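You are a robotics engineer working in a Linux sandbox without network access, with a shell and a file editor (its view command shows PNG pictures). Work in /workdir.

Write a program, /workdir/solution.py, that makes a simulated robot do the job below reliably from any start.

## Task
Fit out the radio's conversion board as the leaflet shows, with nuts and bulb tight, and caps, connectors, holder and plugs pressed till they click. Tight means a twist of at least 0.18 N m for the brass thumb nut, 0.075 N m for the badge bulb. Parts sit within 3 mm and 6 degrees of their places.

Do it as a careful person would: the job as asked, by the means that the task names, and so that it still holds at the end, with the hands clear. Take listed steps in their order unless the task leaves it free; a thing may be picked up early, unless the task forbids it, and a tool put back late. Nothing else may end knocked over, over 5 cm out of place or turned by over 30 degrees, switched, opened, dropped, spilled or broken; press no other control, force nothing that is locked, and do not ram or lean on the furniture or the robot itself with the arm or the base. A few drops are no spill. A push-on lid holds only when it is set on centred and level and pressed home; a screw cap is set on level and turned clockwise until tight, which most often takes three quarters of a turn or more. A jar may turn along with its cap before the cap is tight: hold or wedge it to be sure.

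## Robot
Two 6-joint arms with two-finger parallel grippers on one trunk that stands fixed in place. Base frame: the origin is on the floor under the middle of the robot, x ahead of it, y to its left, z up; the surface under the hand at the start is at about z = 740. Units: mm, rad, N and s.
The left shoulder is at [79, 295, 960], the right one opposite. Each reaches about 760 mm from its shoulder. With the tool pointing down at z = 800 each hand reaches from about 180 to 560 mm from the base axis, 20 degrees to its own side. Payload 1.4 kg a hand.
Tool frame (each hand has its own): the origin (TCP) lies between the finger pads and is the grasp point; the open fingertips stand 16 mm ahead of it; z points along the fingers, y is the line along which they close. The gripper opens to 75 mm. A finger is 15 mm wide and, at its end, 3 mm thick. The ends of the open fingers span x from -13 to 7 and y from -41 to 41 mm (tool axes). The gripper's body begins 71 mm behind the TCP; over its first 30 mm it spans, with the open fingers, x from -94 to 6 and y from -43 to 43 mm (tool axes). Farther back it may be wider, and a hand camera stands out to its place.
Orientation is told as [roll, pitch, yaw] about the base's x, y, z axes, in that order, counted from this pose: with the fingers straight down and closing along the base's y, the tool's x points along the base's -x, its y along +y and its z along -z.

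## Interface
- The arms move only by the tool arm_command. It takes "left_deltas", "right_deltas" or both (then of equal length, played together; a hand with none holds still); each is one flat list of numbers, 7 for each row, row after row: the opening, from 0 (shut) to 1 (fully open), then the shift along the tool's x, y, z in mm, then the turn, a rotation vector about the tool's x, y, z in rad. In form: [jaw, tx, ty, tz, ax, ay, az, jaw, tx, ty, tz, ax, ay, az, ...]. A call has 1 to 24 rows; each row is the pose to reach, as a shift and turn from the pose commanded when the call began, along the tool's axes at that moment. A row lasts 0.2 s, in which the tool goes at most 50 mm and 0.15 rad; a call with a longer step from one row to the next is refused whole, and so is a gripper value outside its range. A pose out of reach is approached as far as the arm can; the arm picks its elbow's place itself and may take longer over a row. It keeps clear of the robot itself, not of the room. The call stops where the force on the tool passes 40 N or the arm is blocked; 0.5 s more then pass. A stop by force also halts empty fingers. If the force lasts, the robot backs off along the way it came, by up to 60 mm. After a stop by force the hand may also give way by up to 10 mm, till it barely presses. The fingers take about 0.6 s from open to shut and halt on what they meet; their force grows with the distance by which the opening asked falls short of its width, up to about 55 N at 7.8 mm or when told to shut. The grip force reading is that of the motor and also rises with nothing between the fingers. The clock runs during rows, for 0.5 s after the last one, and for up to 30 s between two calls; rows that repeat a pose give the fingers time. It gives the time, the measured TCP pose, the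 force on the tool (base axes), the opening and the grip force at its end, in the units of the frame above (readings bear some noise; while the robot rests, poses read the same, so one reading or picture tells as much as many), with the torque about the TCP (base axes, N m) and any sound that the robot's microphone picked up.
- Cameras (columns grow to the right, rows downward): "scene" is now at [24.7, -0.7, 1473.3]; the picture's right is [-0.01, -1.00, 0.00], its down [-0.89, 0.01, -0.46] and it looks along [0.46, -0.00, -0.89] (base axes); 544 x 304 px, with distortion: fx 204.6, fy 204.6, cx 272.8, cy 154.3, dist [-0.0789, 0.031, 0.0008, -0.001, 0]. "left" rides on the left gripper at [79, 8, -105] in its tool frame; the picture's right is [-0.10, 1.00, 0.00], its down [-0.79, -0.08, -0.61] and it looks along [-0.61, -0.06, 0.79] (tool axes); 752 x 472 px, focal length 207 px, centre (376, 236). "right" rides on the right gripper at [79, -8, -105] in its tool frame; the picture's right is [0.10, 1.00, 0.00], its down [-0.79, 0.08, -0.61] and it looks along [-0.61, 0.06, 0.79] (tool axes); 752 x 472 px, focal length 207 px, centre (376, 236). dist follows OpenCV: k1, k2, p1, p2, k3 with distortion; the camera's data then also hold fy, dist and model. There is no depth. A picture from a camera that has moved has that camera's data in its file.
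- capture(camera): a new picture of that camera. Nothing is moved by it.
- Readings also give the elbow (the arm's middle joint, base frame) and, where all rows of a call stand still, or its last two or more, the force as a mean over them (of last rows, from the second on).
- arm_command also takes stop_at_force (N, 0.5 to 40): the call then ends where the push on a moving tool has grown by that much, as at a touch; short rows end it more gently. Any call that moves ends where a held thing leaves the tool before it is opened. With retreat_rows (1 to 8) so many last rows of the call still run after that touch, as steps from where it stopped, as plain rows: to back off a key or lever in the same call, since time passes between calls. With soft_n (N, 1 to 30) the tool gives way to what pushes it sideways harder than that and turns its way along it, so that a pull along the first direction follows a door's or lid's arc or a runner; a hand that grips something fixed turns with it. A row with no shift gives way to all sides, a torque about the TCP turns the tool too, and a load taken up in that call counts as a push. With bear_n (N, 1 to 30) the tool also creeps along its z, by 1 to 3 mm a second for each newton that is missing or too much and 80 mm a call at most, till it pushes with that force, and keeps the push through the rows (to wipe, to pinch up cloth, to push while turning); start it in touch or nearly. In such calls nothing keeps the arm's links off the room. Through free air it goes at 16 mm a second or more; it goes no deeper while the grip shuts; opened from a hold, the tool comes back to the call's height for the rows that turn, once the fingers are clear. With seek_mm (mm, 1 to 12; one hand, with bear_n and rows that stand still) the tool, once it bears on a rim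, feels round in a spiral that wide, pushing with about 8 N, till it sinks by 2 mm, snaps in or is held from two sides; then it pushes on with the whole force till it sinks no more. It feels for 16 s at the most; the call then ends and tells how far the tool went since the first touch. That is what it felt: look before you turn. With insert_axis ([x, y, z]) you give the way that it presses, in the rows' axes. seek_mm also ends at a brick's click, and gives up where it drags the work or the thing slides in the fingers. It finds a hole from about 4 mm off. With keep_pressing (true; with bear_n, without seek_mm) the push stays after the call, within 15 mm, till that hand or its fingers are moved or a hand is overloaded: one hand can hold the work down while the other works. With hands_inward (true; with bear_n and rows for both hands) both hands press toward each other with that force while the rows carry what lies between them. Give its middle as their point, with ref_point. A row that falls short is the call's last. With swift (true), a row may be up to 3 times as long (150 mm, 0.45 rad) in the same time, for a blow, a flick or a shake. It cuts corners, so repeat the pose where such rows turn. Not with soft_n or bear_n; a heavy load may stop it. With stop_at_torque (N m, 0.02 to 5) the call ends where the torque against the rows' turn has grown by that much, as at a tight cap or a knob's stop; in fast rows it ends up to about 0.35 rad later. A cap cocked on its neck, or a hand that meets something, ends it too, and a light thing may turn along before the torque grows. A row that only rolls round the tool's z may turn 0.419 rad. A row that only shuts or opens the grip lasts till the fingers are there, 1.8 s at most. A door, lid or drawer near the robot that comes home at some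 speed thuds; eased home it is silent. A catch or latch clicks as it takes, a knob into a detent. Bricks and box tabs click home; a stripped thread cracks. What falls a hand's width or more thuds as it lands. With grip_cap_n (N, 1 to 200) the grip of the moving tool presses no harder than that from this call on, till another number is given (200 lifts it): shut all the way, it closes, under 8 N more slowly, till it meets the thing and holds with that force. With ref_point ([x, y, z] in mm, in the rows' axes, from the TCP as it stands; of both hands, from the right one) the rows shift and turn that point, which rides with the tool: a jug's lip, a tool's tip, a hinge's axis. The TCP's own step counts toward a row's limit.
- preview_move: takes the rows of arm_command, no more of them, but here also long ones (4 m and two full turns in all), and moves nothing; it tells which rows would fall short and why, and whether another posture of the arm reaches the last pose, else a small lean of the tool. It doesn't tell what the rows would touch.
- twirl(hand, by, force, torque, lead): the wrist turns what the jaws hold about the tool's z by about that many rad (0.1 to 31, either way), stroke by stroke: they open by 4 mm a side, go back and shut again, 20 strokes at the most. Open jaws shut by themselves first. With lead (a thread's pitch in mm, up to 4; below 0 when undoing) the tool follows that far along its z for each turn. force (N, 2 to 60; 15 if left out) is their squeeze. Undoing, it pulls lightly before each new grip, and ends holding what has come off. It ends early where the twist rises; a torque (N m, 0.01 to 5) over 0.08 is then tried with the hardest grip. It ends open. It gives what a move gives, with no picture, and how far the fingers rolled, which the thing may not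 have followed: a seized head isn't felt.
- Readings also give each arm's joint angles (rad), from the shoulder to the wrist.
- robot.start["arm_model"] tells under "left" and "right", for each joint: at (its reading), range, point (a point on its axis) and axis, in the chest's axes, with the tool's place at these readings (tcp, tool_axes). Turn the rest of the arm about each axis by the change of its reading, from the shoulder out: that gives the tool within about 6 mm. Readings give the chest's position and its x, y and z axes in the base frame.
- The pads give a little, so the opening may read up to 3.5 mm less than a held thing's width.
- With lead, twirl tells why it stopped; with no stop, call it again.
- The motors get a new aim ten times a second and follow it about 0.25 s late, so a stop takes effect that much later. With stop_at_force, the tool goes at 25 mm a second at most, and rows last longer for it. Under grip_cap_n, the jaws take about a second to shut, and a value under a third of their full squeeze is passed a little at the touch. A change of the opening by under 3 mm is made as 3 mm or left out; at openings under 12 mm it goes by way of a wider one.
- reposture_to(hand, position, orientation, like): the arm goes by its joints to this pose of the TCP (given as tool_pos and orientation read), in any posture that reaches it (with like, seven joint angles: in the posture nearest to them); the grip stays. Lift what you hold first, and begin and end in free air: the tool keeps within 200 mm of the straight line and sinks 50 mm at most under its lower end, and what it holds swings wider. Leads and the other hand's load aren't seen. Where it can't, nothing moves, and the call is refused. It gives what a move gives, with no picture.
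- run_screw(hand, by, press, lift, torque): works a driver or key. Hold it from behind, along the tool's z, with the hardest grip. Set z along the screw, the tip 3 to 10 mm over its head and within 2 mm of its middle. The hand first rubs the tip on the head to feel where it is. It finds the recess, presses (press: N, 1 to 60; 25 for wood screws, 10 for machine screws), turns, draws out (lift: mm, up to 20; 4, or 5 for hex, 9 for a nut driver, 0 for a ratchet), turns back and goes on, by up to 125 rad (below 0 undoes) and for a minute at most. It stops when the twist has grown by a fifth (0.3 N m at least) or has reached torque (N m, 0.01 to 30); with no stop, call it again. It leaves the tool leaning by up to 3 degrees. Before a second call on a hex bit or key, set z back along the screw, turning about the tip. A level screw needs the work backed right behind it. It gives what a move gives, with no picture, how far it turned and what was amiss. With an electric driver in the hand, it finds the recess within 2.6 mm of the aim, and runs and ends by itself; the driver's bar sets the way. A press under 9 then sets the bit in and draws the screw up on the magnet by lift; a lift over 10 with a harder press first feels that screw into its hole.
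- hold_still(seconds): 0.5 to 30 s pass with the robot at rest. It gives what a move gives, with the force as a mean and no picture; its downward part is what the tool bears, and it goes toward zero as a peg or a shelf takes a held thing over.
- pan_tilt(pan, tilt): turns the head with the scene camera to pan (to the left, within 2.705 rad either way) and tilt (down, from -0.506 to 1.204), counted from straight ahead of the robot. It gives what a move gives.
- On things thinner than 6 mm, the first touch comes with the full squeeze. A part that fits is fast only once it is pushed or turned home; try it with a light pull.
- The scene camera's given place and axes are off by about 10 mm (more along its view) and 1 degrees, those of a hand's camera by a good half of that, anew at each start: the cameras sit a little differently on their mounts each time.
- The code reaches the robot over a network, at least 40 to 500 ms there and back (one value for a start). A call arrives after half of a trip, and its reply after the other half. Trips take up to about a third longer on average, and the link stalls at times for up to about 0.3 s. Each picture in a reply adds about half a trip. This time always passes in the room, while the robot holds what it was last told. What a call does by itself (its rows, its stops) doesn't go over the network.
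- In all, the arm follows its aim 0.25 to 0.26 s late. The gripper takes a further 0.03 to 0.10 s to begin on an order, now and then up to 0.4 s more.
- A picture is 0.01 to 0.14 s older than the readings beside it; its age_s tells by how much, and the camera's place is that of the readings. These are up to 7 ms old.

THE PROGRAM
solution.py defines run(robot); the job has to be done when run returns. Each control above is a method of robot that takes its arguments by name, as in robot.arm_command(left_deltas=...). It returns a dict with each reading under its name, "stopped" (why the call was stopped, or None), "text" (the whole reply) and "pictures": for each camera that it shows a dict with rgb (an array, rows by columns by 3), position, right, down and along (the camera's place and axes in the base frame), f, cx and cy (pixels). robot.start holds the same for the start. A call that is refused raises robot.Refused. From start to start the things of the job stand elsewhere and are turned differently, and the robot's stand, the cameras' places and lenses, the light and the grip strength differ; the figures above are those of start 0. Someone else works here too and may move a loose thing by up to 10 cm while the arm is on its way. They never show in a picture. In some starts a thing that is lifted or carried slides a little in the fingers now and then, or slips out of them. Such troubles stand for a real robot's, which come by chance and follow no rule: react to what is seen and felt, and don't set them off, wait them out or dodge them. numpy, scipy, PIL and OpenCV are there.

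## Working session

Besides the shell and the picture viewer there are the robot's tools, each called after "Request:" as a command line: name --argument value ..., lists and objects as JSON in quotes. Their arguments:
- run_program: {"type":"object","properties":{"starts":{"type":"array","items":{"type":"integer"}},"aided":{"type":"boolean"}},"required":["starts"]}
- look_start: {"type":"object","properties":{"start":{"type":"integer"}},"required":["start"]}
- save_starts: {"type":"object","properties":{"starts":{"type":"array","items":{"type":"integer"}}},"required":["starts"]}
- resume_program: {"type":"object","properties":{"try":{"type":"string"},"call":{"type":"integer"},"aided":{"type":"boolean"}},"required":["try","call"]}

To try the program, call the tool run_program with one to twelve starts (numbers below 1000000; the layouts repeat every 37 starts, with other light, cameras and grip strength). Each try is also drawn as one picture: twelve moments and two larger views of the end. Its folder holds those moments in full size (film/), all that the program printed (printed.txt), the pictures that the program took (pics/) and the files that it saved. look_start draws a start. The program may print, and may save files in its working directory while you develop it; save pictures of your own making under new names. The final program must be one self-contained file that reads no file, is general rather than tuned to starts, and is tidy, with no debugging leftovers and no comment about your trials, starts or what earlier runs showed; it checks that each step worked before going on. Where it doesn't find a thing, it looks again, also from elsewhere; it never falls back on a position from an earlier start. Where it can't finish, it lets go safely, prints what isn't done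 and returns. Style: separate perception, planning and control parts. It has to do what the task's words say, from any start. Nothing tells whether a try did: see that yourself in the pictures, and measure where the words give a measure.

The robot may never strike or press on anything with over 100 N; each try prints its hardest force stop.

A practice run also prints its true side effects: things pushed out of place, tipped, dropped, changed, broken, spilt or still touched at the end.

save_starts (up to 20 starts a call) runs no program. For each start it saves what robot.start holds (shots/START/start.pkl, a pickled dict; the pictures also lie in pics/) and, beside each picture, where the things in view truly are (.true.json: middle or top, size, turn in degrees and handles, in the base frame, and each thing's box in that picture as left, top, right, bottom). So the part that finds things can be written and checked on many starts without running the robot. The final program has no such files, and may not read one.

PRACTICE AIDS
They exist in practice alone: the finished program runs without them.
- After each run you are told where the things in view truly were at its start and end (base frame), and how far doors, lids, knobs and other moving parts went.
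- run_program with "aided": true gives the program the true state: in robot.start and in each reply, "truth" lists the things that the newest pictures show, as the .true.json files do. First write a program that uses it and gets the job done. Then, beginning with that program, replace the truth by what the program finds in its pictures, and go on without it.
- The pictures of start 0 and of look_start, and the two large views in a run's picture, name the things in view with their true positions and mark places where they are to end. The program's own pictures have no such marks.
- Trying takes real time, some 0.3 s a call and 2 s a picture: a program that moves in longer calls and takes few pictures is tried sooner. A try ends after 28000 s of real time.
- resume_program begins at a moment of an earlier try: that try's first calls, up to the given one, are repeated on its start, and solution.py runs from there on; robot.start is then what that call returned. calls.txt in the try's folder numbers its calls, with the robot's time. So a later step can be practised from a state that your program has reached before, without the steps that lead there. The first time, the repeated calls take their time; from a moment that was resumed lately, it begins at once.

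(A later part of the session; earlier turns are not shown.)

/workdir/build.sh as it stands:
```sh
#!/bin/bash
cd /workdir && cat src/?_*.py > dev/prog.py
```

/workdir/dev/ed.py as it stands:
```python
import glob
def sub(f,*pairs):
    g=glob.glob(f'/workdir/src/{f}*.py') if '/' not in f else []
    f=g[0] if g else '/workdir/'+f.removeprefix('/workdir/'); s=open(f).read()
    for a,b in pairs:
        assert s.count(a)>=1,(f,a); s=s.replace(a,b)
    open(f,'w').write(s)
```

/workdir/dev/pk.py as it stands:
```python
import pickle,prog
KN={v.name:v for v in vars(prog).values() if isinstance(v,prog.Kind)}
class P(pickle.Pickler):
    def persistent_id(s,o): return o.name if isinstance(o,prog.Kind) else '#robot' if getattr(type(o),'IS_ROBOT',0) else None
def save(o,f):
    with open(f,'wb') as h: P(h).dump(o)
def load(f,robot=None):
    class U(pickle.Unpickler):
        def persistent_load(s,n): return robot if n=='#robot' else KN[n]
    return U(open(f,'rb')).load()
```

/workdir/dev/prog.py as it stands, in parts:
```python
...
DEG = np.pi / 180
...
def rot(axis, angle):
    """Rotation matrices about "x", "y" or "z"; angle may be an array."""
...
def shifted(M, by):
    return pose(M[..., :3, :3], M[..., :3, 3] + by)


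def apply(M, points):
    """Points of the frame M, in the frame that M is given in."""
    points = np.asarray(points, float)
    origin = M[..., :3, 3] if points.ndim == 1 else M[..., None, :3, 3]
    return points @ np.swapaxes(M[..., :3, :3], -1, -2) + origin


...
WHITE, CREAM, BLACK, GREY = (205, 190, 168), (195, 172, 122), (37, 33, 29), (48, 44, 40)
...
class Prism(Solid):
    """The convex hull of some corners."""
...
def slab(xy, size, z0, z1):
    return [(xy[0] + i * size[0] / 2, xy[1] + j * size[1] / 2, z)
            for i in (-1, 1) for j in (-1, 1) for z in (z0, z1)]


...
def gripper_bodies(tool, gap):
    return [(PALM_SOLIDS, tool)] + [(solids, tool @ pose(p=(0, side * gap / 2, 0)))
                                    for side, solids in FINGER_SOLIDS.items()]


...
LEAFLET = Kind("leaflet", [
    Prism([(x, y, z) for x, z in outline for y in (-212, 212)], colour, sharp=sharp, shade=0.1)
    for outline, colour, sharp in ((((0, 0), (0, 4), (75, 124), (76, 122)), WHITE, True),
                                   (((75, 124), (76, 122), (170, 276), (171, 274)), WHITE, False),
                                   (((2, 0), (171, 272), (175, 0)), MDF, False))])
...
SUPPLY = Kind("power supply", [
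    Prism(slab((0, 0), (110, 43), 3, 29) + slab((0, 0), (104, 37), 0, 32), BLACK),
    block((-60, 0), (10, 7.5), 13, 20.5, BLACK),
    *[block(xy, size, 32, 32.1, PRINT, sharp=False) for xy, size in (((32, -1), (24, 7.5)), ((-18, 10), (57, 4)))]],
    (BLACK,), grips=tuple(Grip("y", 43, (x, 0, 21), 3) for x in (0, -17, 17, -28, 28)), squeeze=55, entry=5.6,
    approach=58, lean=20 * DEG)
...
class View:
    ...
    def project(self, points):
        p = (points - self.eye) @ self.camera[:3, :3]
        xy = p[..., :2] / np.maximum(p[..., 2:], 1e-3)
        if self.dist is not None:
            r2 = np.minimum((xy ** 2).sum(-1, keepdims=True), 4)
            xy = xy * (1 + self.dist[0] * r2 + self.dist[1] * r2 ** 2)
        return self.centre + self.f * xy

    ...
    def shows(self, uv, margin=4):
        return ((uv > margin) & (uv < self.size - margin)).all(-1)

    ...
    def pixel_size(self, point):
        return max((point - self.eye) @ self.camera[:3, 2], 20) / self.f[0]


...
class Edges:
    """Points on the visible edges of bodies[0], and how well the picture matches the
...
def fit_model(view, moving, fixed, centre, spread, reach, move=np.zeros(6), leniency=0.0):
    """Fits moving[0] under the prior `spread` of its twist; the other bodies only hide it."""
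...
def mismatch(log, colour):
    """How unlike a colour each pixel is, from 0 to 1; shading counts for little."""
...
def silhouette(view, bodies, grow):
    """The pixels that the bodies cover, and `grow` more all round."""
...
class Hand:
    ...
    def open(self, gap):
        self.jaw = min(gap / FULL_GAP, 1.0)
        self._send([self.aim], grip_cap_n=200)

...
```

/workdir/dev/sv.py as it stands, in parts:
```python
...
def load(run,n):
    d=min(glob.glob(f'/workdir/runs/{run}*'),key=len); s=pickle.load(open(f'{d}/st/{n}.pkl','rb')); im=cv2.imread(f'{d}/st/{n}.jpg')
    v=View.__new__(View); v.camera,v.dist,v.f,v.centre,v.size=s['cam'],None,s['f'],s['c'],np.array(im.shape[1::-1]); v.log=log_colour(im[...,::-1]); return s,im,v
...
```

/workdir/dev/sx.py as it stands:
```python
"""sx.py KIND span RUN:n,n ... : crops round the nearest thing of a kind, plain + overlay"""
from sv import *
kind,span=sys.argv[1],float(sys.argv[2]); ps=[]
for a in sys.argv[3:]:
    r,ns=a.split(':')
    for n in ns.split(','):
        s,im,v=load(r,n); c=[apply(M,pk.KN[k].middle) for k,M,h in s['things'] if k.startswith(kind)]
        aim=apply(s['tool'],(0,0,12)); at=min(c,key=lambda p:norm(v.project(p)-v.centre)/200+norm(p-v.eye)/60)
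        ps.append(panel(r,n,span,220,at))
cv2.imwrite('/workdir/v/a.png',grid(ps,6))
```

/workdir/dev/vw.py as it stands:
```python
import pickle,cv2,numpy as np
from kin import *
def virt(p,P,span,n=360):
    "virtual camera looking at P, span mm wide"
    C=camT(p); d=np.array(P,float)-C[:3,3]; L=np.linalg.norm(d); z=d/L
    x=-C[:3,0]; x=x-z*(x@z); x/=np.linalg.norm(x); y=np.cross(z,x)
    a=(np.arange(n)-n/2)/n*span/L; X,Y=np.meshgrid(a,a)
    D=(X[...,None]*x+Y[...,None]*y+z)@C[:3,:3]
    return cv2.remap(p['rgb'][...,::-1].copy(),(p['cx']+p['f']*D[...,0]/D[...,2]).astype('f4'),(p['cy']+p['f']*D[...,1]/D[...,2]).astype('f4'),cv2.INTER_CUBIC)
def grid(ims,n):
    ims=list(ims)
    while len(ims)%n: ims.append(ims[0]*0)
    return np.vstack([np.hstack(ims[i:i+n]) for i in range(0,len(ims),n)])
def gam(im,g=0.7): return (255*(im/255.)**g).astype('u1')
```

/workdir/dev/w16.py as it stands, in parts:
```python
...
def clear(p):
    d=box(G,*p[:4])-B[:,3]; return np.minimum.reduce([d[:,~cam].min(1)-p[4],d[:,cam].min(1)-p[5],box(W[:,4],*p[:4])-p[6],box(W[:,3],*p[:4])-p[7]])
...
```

View /workdir/v/a.png

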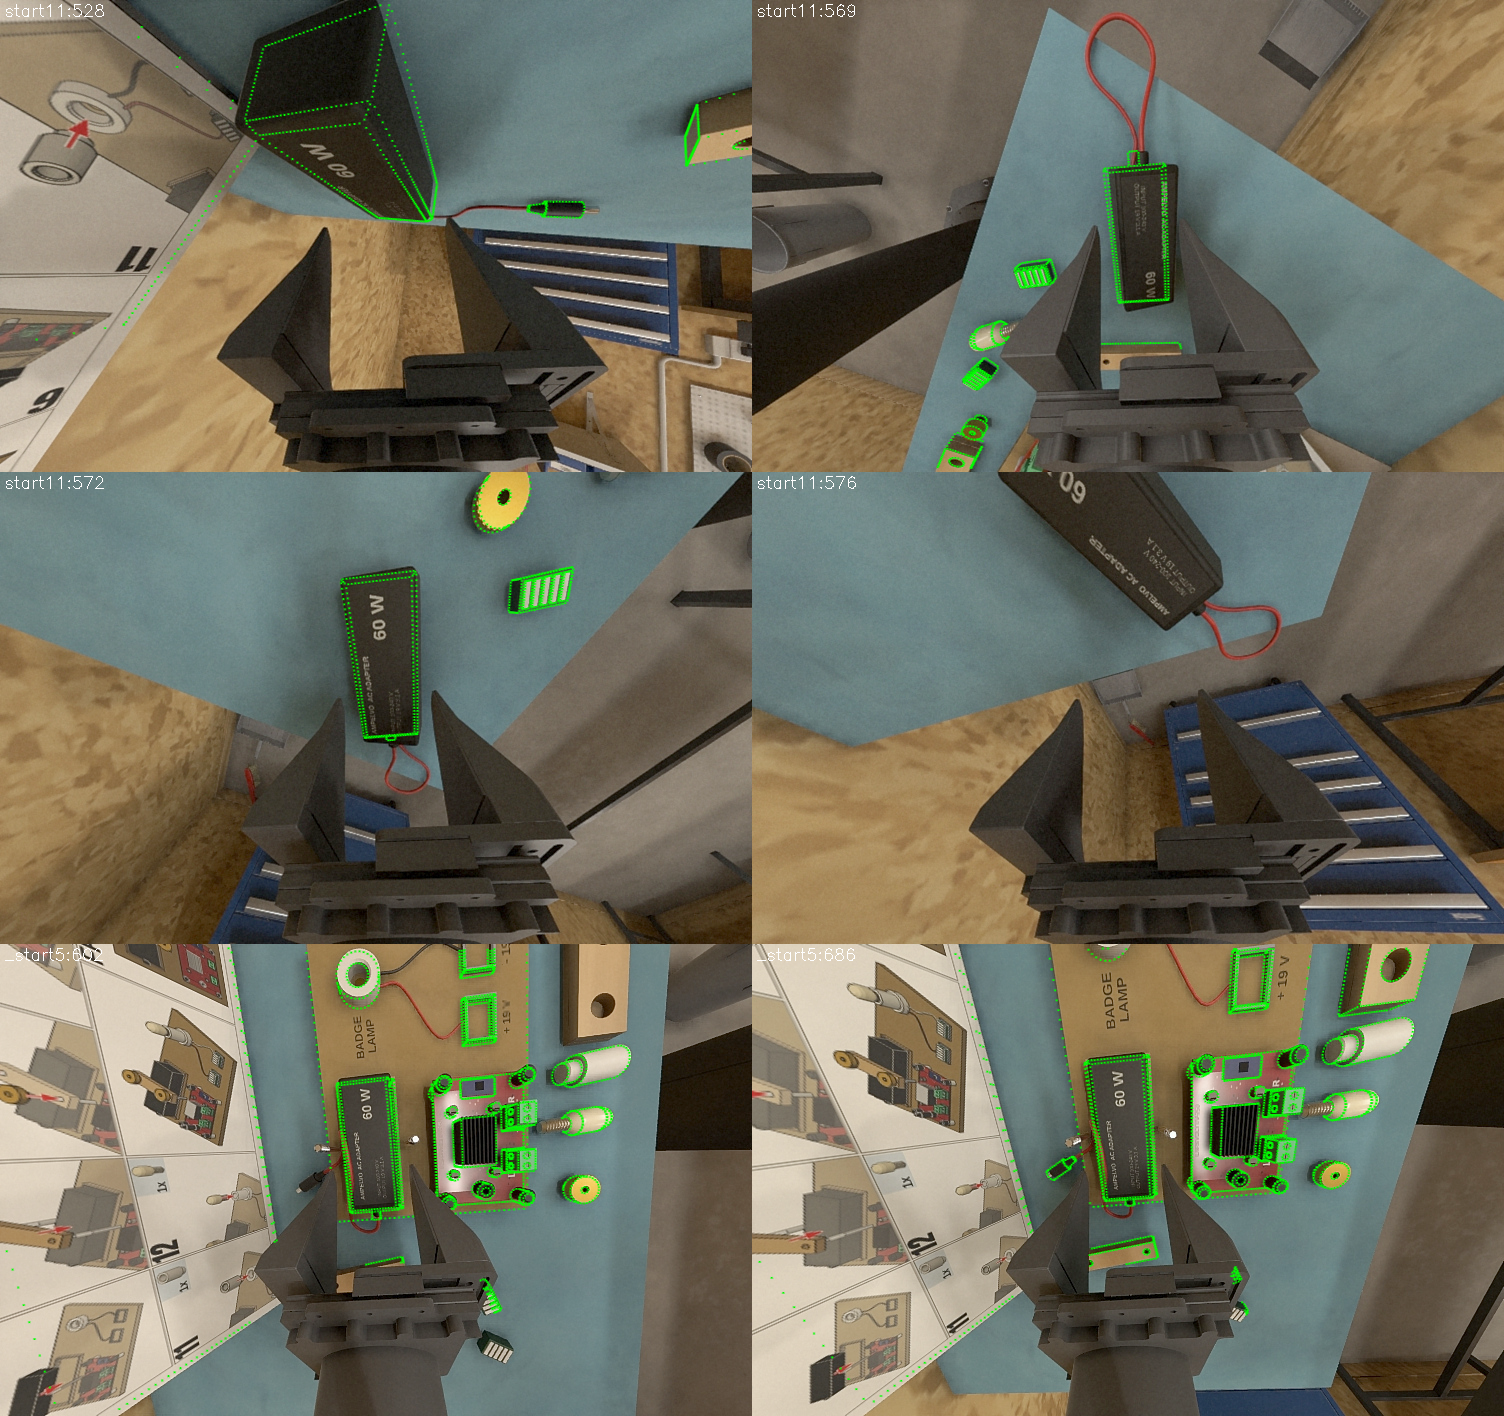

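```bash
cd /workdir && sed -n '55,235p' src/d_vision.py; sed -n '14,72p' src/b_models.py
```

```text
def cast(eye, rays, bodies):
    """Range, colour and index of the body (-1 for the mat) that each ray meets first."""
    depth = np.full(len(rays), np.inf)
    colour, which = np.tile(np.array(MAT, float), (len(rays), 1)), np.full(len(rays), -1)
    for index, (solids, M) in enumerate(bodies):
        origin, local = (eye - M[:3, 3]) @ M[:3, :3], rays @ M[:3, :3]
        middles = np.array([s.middle for s in solids]) - origin
        outside = (middles ** 2).sum(1) - [s.radius ** 2 for s in solids]
        near = middles @ local.T > np.where(outside > 0, np.sqrt(abs(outside)), -np.inf)[:, None]
        for k in np.flatnonzero(near.any(1)):
            solid, i = solids[k], np.flatnonzero(near[k])
            t, normals = solid.hit(origin, local[i])
            first = t < depth[i]
            i = i[first]
            depth[i], which[i] = t[first], index
            colour[i] = solid.looks(rays[i], normals[first] @ M[:3, :3].T)
    return depth, colour, which


class Edges:
    """Points on the visible edges of bodies[0], and how well the picture matches the
    expected change of colour across each at shifts of up to `reach` pixels. Shadows upset
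    the colours: a change of the right shape but another colour counts by `leniency`."""
    HALF = 7
    TAPER = np.hanning(2 * HALF + 3)[2:-2] ** 0.5

    def __init__(self, view, bodies, reach, leniency=0.0):
        self.view, self.leniency, self.count = view, leniency, 0
        points, along = self._visible_points(bodies)
        if not len(points):
            return
        uv = view.project(points)
        tangent = unit(view.project(points + 0.1 * along) - uv)
        normal = tangent[:, ::-1] * (1, -1)
        rays = view.rays(self._across(uv, normal, self.HALF))
        colours = cast(view.eye, rays.reshape(-1, 3), bodies)[1].reshape(rays.shape)
        expected = np.diff(log_colour(ndimage.gaussian_filter1d(colours, 1.3, 1, mode="nearest")),
                           axis=1) * self.TAPER[:, None]
        plain = norm(expected[:, self.HALF - 2:self.HALF + 1], axis=(1, 2)) > 0.045
        self.points, self.uv, self.normal = points[plain], uv[plain], normal[plain]
        self.count, self.shifts = len(self.uv), np.arange(-int(2 * reach), int(2 * reach) + 1) / 2
        if self.count:
            self._match(expected[plain], tangent[plain])

    def _visible_points(self, bodies):
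        view, (solids, M) = self.view, bodies[0]
        eye = apply(inv(M), view.eye)
        dots = [d for s in solids if s.sharp
                for d in s.outline(eye, 2.8 * view.pixel_size(apply(M, s.middle)))]
        if not dots:
            return [], []
        points = apply(M, np.vstack([d[0] for d in dots]))
        along = np.vstack([d[1] for d in dots]) @ M[:3, :3].T
        sight = points - view.eye
        seen = view.shows(view.project(points))
        seen[seen] = cast(view.eye, unit(sight[seen]), bodies)[0] > norm(sight[seen], axis=1) - 0.7
        return points[seen], along[seen]

    @staticmethod
    def _across(uv, normal, half):
        return uv[:, None] + (np.arange(-half, half)[:, None] + 0.5) / 2 * normal[:, None]

    def _match(self, expected, tangent):
        line = self._across(self.uv, self.normal, self.HALF + len(self.shifts) // 2)
        seen = np.diff(sum(self.view.sample(line + a * tangent[:, None]) for a in (-1, 0, 1)) / 3, axis=1)
        windows = np.lib.stride_tricks.sliding_window_view(seen, 2 * self.HALF - 1, axis=1)
        size = norm(expected, axis=(1, 2))[:, None]
        shape = np.linalg.svd(expected, full_matrices=False)[0][:, :, 0] * self.TAPER
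        self.response = np.maximum(np.einsum("nsck,nkc->ns", windows, expected * self.TAPER[:, None]) / size,
                                   self.leniency * norm(np.einsum("nsck,nk->nsc", windows, shape), axis=2))
        energy = np.einsum("nsck,nsck,k->ns", windows, windows, self.TAPER ** 2)
        self.likeness = self.response / np.sqrt(energy + ((0.25 - 0.15 * self.leniency) * size) ** 2 + 0.03 ** 2)

    def peaks(self, near, width):
        """For each point the best match close to the shift `near`: its shift and quality."""
        r, rows = self.response, np.arange(self.count)
        quality = np.zeros_like(r)
        quality[:, 1:-1] = self.likeness[:, 1:-1] ** 2 * (r[:, 1:-1] >= np.maximum(r[:, :-2], r[:, 2:]))
        k = (quality * np.exp(-0.5 * ((self.shifts - near[:, None]) / width) ** 2)).argmax(1)
        k = k.clip(1, len(self.shifts) - 2)
        a, b, c = (r[rows, k + i] for i in (-1, 0, 1))
        return (self.shifts[k] + 0.25 * np.clip((a - c) / np.minimum(a - 2 * b + c, -1e-6), -1, 1),
                quality[rows, k])

    def best_shift(self):
        """The shifts of all points under the best slide and turn of the whole outline."""
        reach = self.shifts[-1]
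        step = max(reach / 12, 0.75)
        votes = ndimage.gaussian_filter1d(self.likeness ** 3, 1.6 * step, axis=1)
        line = np.arange(-reach, reach + 0.1, step)
        slides = np.stack(np.meshgrid(line, line), -1).reshape(-1, 2) @ self.normal.T
        arm = self.uv - self.uv.mean(0)
        turn = arm[:, 0] * self.normal[:, 1] - arm[:, 1] * self.normal[:, 0]
        trials = np.vstack([slides + turn * a * min(2 * step / (abs(turn).max() + 1), 0.1)
                            for a in (0, -1, 1, -2, 2, -3, 3)])
        k = np.clip(np.round(2 * (trials + reach)).astype(int), 0, len(self.shifts) - 1)
        return trials[votes[np.arange(self.count), k].sum(1).argmax()]

    def share(self, good):
        """The share of good points, with extra weight on the direction that has the fewest."""
        weights = (self.normal @ rot("z", np.arange(12) * 15 * DEG)[:, :2, 0].T) ** 2 + 1e-3
        return (good.mean() + (good @ weights / weights.sum(0)).min()) / 2

    def jacobian(self, centre):
        """Shift of each point in pixels for a twist of the body about `centre`."""
        R = self.view.camera[:3, :3]
        p = (self.points - self.view.eye) @ R
        pull = np.c_[self.normal, -(self.normal * p[:, :2]).sum(1) / p[:, 2]] * self.view.f[0] / p[:, 2:]
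        return np.c_[pull @ R.T, np.cross(self.points - centre, pull @ R.T)]


@dataclass
class Fit:
    """The outcome of fitting a model to a picture, as a twist from where it was expected."""
    move: np.ndarray
    H: np.ndarray
    g: np.ndarray
    count: int
    share: float        # of the edge points that were found
    surprise: float     # the squared size of the move, in spreads


def search_reach(view, centre, size, spread):
    """How many pixels the edges of a body of that size may lie from where they are expected."""
    doubt = np.sqrt(np.trace(spread[:3, :3]) / 2 + np.trace(spread[3:, 3:]) * size ** 2 / 4)
    return max(2.5 * doubt / view.pixel_size(centre), 2.5)


def fit_model(view, moving, fixed, centre, spread, reach, move=np.zeros(6), leniency=0.0):
    """Fits moving[0] under the prior `spread` of its twist; the other bodies only hide it."""
    prior = inv(spread)
    for rounds_left in range(6, -1, -1):
        step = twist(move, centre)
        edges = Edges(view, [(s, step @ M) for s, M in moving] + fixed, reach, leniency)
        if edges.count < 8:
            return None
        J, before = edges.jacobian(apply(step, centre)), move
        shift = edges.best_shift() if reach > 4.5 else np.zeros(edges.count)
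        for width in np.geomspace(reach / 2.2, max(reach / 12, 0.5), 8):
            found, quality = edges.peaks(shift, 1.5 * width)
            weight = quality / (1 + ((found - shift) / width) ** 2) ** 2 / 0.5 ** 2
            H, g = J.T @ (J * weight[:, None]), J.T @ (weight * (found + J @ before))
            move = np.linalg.solve(H + prior, g)
            shift = J @ (move - before)
        good = (quality > 0.35) & (abs(found - shift) < 0.9)
        if not rounds_left or reach <= 2.5 and (abs(shift).max() < 0.7 or good.mean() < 0.25):
            return Fit(move, H, g, edges.count, edges.share(good), move @ prior @ move)
        reach = max(reach / 2.5, 2.5)


def picture_noise(view, thing):
    """What a fit cannot tell for flaws of model and picture: a twist about the middle."""
    pixel, sight = view.pixel_size(thing.middle), thing.middle - view.eye
    angle = 0.3 * pixel / thing.kind.radius
    noise = np.diag([(0.15 * pixel) ** 2] * 3 + [angle ** 2] * 3)
    noise[:3, :3] += np.outer(sight, sight) * (angle * (3 if thing.held else 1)) ** 2
    return noise


def plan_view(view, z, cell=4.0):
    """The picture laid out on the level z: log colours and the (x, y) of each cell."""
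    xy = np.stack(np.meshgrid(np.arange(120, 900, cell), np.arange(-520, 560, cell), indexing="ij"), -1)
    uv = view.project(np.dstack([xy, np.full(xy.shape[:2], z)]))
    return view.sample(uv) * view.shows(uv, 0)[..., None], xy


def find_outline(view, z, evidence, template, yaws):
    """The level pose at which template(x, y) agrees best with evidence(red, green, blue)."""
    plan, xy = plan_view(view, z)
    field = np.pad(evidence(*np.moveaxis(plan, -1, 0)).astype("f4"), 60)
    cells = np.stack(np.meshgrid(*[np.arange(-60, 61) * 4.0] * 2, indexing="ij"), -1)
    best = -np.inf, None
    for R in rot("z", yaws):
        pattern = template(*np.moveaxis(cells @ R[:2, :2], -1, 0)).astype("f4")
        score = cv2.matchTemplate(field, pattern / abs(pattern).sum(), cv2.TM_CCORR)
        at = np.unravel_index(score.argmax(), score.shape)
        if score[at] > best[0]:
            best = score[at], pose(R, (*xy[at], TABLE))
    return best


    """A convex piece of a model: it can be hit by rays, outlined and kept clear of."""

    def __init__(self, corners, colour, sharp=True, shade=0.44, glint=None):
        self.corners = np.array(corners, float)
        self.low, self.high = self.corners.min(0), self.corners.max(0)
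        self.middle, self.radius = (self.low + self.high) / 2, norm(self.high - self.low) / 2
        self.colour, self.sharp, self.shade, self.glint = np.array(colour, float), sharp, shade, glint
        self.bulky = (self.high - self.low).min() > 0.6

    def looks(self, rays, normals):
        """Its colours under light from above, for directions in the room's axes."""
        colours = self.colour * (1 - self.shade * (1 - np.clip(normals[:, 2:], -0.4, 1)))
        if self.glint is not None:
            mirrored = rays[:, 2:] - 2 * (rays * normals).sum(1, keepdims=True) * normals[:, 2:]
            colours += (self.glint - colours) * np.exp((mirrored - 1) / 0.05)
        return colours


class Prism(Solid):
    """The convex hull of some corners."""

    def __init__(self, corners, colour, **looks):
        super().__init__(corners, colour, **looks)
        hull = ConvexHull(self.corners)
        planes = hull.equations.round(6) + 0.0
        self.planes = np.unique(planes, axis=0)
        self.ridges = [self.corners[np.delete(face, k)]
                       for i, face in enumerate(hull.simplices)
                       for k, j in enumerate(hull.neighbors[i])
                       if j > i and planes[i, :3] @ planes[j, :3] < 0.99]

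    def hit(self, origin, rays):
        slope = rays @ self.planes[:, :3].T
        t = -(self.planes[:, :3] @ origin + self.planes[:, 3]) / np.where(slope == 0, 1e-9, slope)
        entries = np.where(slope < 0, t, -np.inf)
        first = entries.max(1)
        inside = (first > 0) & (first <= np.where(slope < 0, np.inf, t).min(1))
        return np.where(inside, first, np.inf), self.planes[entries.argmax(1), :3]

    def outline(self, eye, step):
        for a, b in self.ridges:
            yield from _dots_on_line(a, b, step)

    def distance(self, points):
        beyond = np.maximum(self.low - points, points - self.high)
        return np.maximum((points @ self.planes[:, :3].T + self.planes[:, 3]).max(-1),
                          norm(np.maximum(beyond, 0), axis=-1) + np.minimum(beyond.max(-1), 0))


class Cone(Solid):
    """An upright frustum between two (height, radius) rings."""

    def __init__(self, xy, foot, top, colour, **looks):
        self.centre = np.array([*xy, 0.0])
        (self.z0, self.r0), (self.z1, self.r1) = foot, top
        self.flare = (self.r1 - self.r0) / (self.z1 - self.z0)
        super().__init__([self.centre + (r * np.cos(a), r * np.sin(a), z)
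                          for z, r in (foot, top) for a in np.arange(12) * np.pi / 6],
                         colour, **looks)
```

```bash
cd /workdir/dev && cat > c4.py <<'E'
from sv import *
import os,prog,collections
OUT=[]
om=Edges._match
def m(s,expected,t): s.size=norm(expected,axis=(1,2)); om(s,expected,t)
Edges._match=m
osh=Edges.share
def sh(s,good):
    W=(s.normal@rot('z',np.arange(12)*15*DEG)[:,:2,0].T)**2+1e-3; r=[osh(s,good)]
    for c in (0.2,0.35):
        w=np.minimum(s.size/c,1); r.append((good@w/w.sum()+((good*w)@W/(w@W)).min())/2)
    OUT.append(r+[np.median(s.size)]); return r[0]
Edges.share=sh
R=collections.defaultdict(list); rng=np.random.default_rng(0)
for run in('035_start5','035_start11','033_start1'):
  ns=sorted({int(f[:-4]) for f in os.listdir(f'/workdir/runs/{run}/st')})
  for n in ns[12::4]:
    s,im,v=load(run,n); al=[(pk.KN[k].solids,M) for k,M,h in s['things']]; g=gripper_bodies(s['tool'],s['gap'])
    for i,(k,M,h) in enumerate(s['things']):
        K=pk.KN[k]; mid=apply(M,K.middle)
        if k in('leaflet','stand') or not v.shows(v.project(mid),20) or v.pixel_size(mid)>(1.1 if K.radius<40 else 1.6) or len(R[k])>60 and k!='power supply': continue
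        row=[]
        for off in (0,1):
            a=rng.uniform(0,7); N=shifted(M,off*min(K.radius*.9,14)*np.array([np.cos(a),np.sin(a),0])); OUT.clear()
            f=fit_model(v,[(K.solids,N)],al[:i]+al[i+1:]+g,apply(N,K.middle),np.diag(np.square([1,1,.7,.01,.01,.02])),3,leniency=.8)
            if f and f.count>min(.5*K.radius+6,100): row+=OUT[-1]
        if len(row)==8: R[k].append(row)
for k,r in R.items():
    r=np.array(r)
    if len(r): print(f'{k:16s}',len(r),'true p20',np.percentile(r[:,:3],20,0).round(2),'p50',np.median(r[:,:3],0).round(2),'wrong p50',np.median(r[:,4:7],0).round(2),'p95',np.percentile(r[:,4:7],95,0).round(2),'size',np.median(r[:,3]).round(2))
E
OMP_NUM_THREADS=1 python c4.py
```

```text
cap              61 true p20 [0.37 0.41 0.42] p50 [0.84 0.86 0.89] wrong p50 [0.13 0.13 0.13] p95 [0.27 0.27 0.27] size 0.71
spacer           61 true p20 [0.3  0.3  0.29] p50 [0.66 0.66 0.66] wrong p50 [0.14 0.14 0.15] p95 [0.31 0.31 0.35] size 0.22
board            61 true p20 [0.6  0.6  0.62] p50 [0.78 0.77 0.78] wrong p50 [0.15 0.15 0.15] p95 [0.3  0.3  0.31] size 0.36
terminal block   61 true p20 [0.66 0.66 0.68] p50 [0.72 0.74 0.77] wrong p50 [0.17 0.17 0.17] p95 [0.35 0.35 0.36] size 0.42
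amplifier        61 true p20 [0.6 0.6 0.6] p50 [0.71 0.71 0.72] wrong p50 [0.17 0.17 0.17] p95 [0.32 0.32 0.33] size 0.59
clamp bar        61 true p20 [0.78 0.78 0.81] p50 [0.9  0.91 0.91] wrong p50 [0.13 0.13 0.13] p95 [0.4  0.4  0.41] size 0.35
lever connector  61 true p20 [0.81 0.81 0.81] p50 [0.91 0.91 0.91] wrong p50 [0.16 0.16 0.16] p95 [0.44 0.44 0.44] size 0.72
bulb             61 true p20 [0.69 0.69 0.68] p50 [0.78 0.78 0.79] wrong p50 [0.11 0.11 0.11] p95 [0.25 0.25 0.29] size 0.37
lamp holder      57 true p20 [0.57 0.58 0.56] p50 [0.7 0.7 0.7] wrong p50 [0.14 0.14 0.13] p95 [0.34 0.33 0.34] size 0.27
thumb nut        61 true p20 [0.61 0.61 0.61] p50 [0.79 0.79 0.79] wrong p50 [0.09 0.09 0.09] p95 [0.18 0.18 0.18] size 0.66
power supply     85 true p20 [0.46 0.46 0.47] p50 [0.59 0.62 0.65] wrong p50 [0.17 0.16 0.15] p95 [0.34 0.35 0.36] size 0.62
plug             35 true p20 [0.18 0.18 0.18] p50 [0.78 0.78 0.77] wrong p50 [0.12 0.12 0.11] p95 [0.29 0.28 0.28] size 0.72
```

```bash
cd /workdir/dev && python - <<'E'
import ed
ed.sub('d_vi',("""        self.points, self.uv, self.normal = points[plain], uv[plain], normal[plain]
""","""        self.points, self.uv, self.normal = points[plain], uv[plain], normal[plain]
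        self.contrast = norm(expected[plain], axis=(1, 2))
"""),("""        size = norm(expected, axis=(1, 2))[:, None]
        shape""","""        size = self.contrast[:, None]
        shape"""),
('''        """The share of good points, with extra weight on the direction that has the fewest."""
        weights = (self.normal @ rot("z", np.arange(12) * 15 * DEG)[:, :2, 0].T) ** 2 + 1e-3
        return (good.mean() + (good @ weights / weights.sum(0)).min()) / 2''',
'''        """The share of good points; faint ones count less, the direction that has the fewest more."""
        plain = np.minimum(self.contrast, 0.35)
        weights = plain[:, None] * ((self.normal @ rot("z", np.arange(12) * 15 * DEG)[:, :2, 0].T) ** 2 + 1e-3)
        return (good @ plain / plain.sum() + (good @ weights / weights.sum(0)).min()) / 2'''))
E
cd .. && ./build.sh && cd dev && cat > c5.py <<'E'
from sv import *
import os
S=[]
for run in('035_start5','035_start11','033_start1','033_start12','033_start8'):
  ns=sorted({int(f[:-4]) for f in os.listdir(f'/workdir/runs/{run}/st')}); k=0
  for n in ns[::2]:
    s=pickle.load(open(f'/workdir/runs/{run}/st/{n}.pkl','rb')); P=[i for i,t in enumerate(s['things']) if t[0]=='power supply']
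    if not P or norm(apply(s['things'][P[0]][1],SUPPLY.middle)-apply(s['tool'],(0,0,10)))>70 or k>7: continue
    s,im,v=load(run,n); al=[(pk.KN[k].solids,M) for k,M,h in s['things']]; M=al.pop(P[0])[1]; al=[b for b in al if b[0] is not LEAFLET.solids and norm(b[1][:3,3]-M[:3,3])<150]+gripper_bodies(s['tool'],s['gap'])
    S.append((v,M,al)); k+=1
def model(L,W,H,c,cz,cv):
    def ring(l,w,z,cv): return [(i*(l/2-a),j*(w/2-b),z) for i in(-1,1) for j in(-1,1) for a,b in((cv,0),(0,cv))]
    return [Prism(ring(L,W,cz,cv)+ring(L,W,H-cz,cv)+ring(L-2*c,W-2*c,0,0)+ring(L-2*c,W-2*c,H,0),BLACK)]+SUPPLY.solids[1:]
def score(p):
    so=model(*p); r=[]
    for v,M,al in S:
        f=fit_model(v,[(so,M)],al,apply(M,SUPPLY.middle),np.diag(np.square([1.5,1.5,1.5,.02,.02,.02])),4,leniency=.8); r.append(f.share if f else 0)
    return np.mean(r).round(3),np.percentile(r,20).round(2)
print(len(S))
for p in [(110,43,32,3,3,0),(110,43,32,2,2,0),(110,43,32,1.2,1.2,0),(110,43,32,2,2,2),(110,43,32,1.5,1.5,1.5),(110,44,32,2,2,2),(111,44,32,2,2,2),(110,44,32,3,3,3),(110,44,33,2,2,2),(110,44,31,2,2,2),(109,43,31.4,.01,.01,0)]: print(p,score(p),flush=True)
E
OMP_NUM_THREADS=1 python c5.py
```

```text
40
(110, 43, 32, 3, 3, 0) (np.float64(0.641), np.float64(0.53))
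(110, 43, 32, 2, 2, 0) (np.float64(0.659), np.float64(0.54))
(110, 43, 32, 1.2, 1.2, 0) (np.float64(0.668), np.float64(0.56))
(110, 43, 32, 2, 2, 2) (np.float64(0.678), np.float64(0.49))
(110, 43, 32, 1.5, 1.5, 1.5) (np.float64(0.682), np.float64(0.5))
(110, 44, 32, 2, 2, 2) (np.float64(0.631), np.float64(0.5))
(111, 44, 32, 2, 2, 2) (np.float64(0.649), np.float64(0.48))
(110, 44, 32, 3, 3, 3) (np.float64(0.604), np.float64(0.44))
(110, 44, 33, 2, 2, 2) (np.float64(0.63), np.float64(0.49))
(110, 44, 31, 2, 2, 2) (np.float64(0.631), np.float64(0.48))
(109, 43, 31.4, 0.01, 0.01, 0) (np.float64(0.67), np.float64(0.54))
```

```bash
cd /workdir/dev && sed -i 's/^for p in .*/for p in [(110,42,32,2,2,2),(109,42,32,2,2,2),(110,42,31,2,2,2),(110,42,32,1.5,1.5,0),(110,42,33,2,2,2),(110,41,32,2,2,2),(111,42,32,2,2,2),(110,42,32,1.2,1.2,1.2),(110,42,32,2.5,2.5,2.5)]: print(p,score(p),flush=True)/' c5.py && OMP_NUM_THREADS=1 python c5.py; python sx.py power 110 035_start11:615,623,552 035_start5:527,556,602
```

```text
40
(110, 42, 32, 2, 2, 2) (np.float64(0.662), np.float64(0.52))
(109, 42, 32, 2, 2, 2) (np.float64(0.663), np.float64(0.48))
(110, 42, 31, 2, 2, 2) (np.float64(0.67), np.float64(0.51))
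(110, 42, 32, 1.5, 1.5, 0) (np.float64(0.697), np.float64(0.57))
(110, 42, 33, 2, 2, 2) (np.float64(0.658), np.float64(0.51))
(110, 41, 32, 2, 2, 2) (np.float64(0.554), np.float64(0.42))
(111, 42, 32, 2, 2, 2) (np.float64(0.655), np.float64(0.48))
(110, 42, 32, 1.2, 1.2, 1.2) (np.float64(0.692), np.float64(0.51))
(110, 42, 32, 2.5, 2.5, 2.5) (np.float64(0.625), np.float64(0.47))
```

View /workdir/v/a.png

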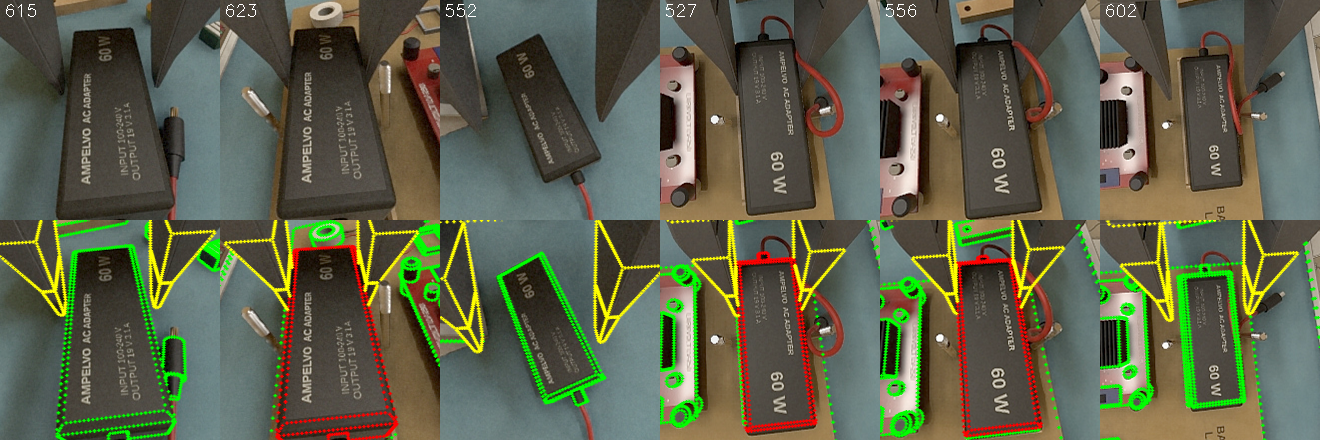

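```bash
cd /workdir/dev && python - <<'E'
import ed
ed.sub('b_mo',("Prism(slab((0, 0), (110, 43), 3, 29) + slab((0, 0), (104, 37), 0, 32), BLACK)","Prism(slab((0, 0), (110, 42.3), 1.5, 30.5) + slab((0, 0), (107, 39.3), 0, 32), BLACK)"))
E
cd .. && ./build.sh && cd dev && cat > c6.py <<'E'
from sv import *
ps=[]
for r,n in(('035_start5',15),('035_start5',538),('035_start11',644),('035_start11',552),('033_start13',21),('033_start1',14),('033_start12',10),('032_start4',12),('031_start6',14)):
    s,im,v=load(r,n); L=v.log; red=(L[...,0]-L[...,1]>0.55)&(L[...,1]-L[...,2]<0.3)
    amp=[(pk.KN[k].solids,M) for k,M,h in s['things'] if k in('amplifier','leaflet')]; red&=~silhouette(v,amp,5)
    print(r,n,red.sum(),np.percentile(np.exp(L[red])-20,[20,50,80],axis=0).round().tolist() if red.any() else 0)
    m=mismatch(L,(135,42,30))<0.4; o=gam(im,.7); o[m]=(0,255,0); o[red&~m]=(255,0,255); o[red&m]=(0,255,255); ps.append(cv2.resize(o[:330,120:640],None,fx=.85,fy=.85,interpolation=cv2.INTER_AREA))
cv2.imwrite('/workdir/v/a.png',grid(ps,3))
E
python c6.py
```

```text
035_start5 15 823 [[72.0, 20.0, 15.0], [100.0, 33.0, 27.0], [122.0, 46.0, 41.0]]
035_start5 538 1843 [[92.0, 23.0, 14.0], [120.0, 32.0, 22.0], [147.0, 41.0, 30.0]]
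035_start11 644 408 [[70.0, 22.0, 16.0], [87.0, 30.0, 24.0], [114.0, 43.0, 35.0]]
035_start11 552 1916 [[97.0, 27.0, 19.0], [126.0, 38.0, 30.0], [141.0, 50.0, 43.0]]
033_start13 21 765 [[57.0, 12.0, 7.0], [84.0, 29.0, 25.0], [124.0, 50.0, 44.0]]
033_start1 14 800 [[70.0, 19.0, 14.0], [100.0, 33.0, 26.0], [127.0, 52.0, 44.0]]
033_start12 10 617 [[93.0, 25.0, 17.0], [111.0, 37.0, 31.0], [120.0, 50.0, 48.0]]
032_start4 12 1160 [[92.0, 23.0, 18.0], [106.0, 35.0, 30.0], [116.0, 43.0, 39.0]]
031_start6 14 1073 [[67.0, 15.0, 10.0], [94.0, 27.0, 20.0], [118.0, 44.0, 38.0]]
```

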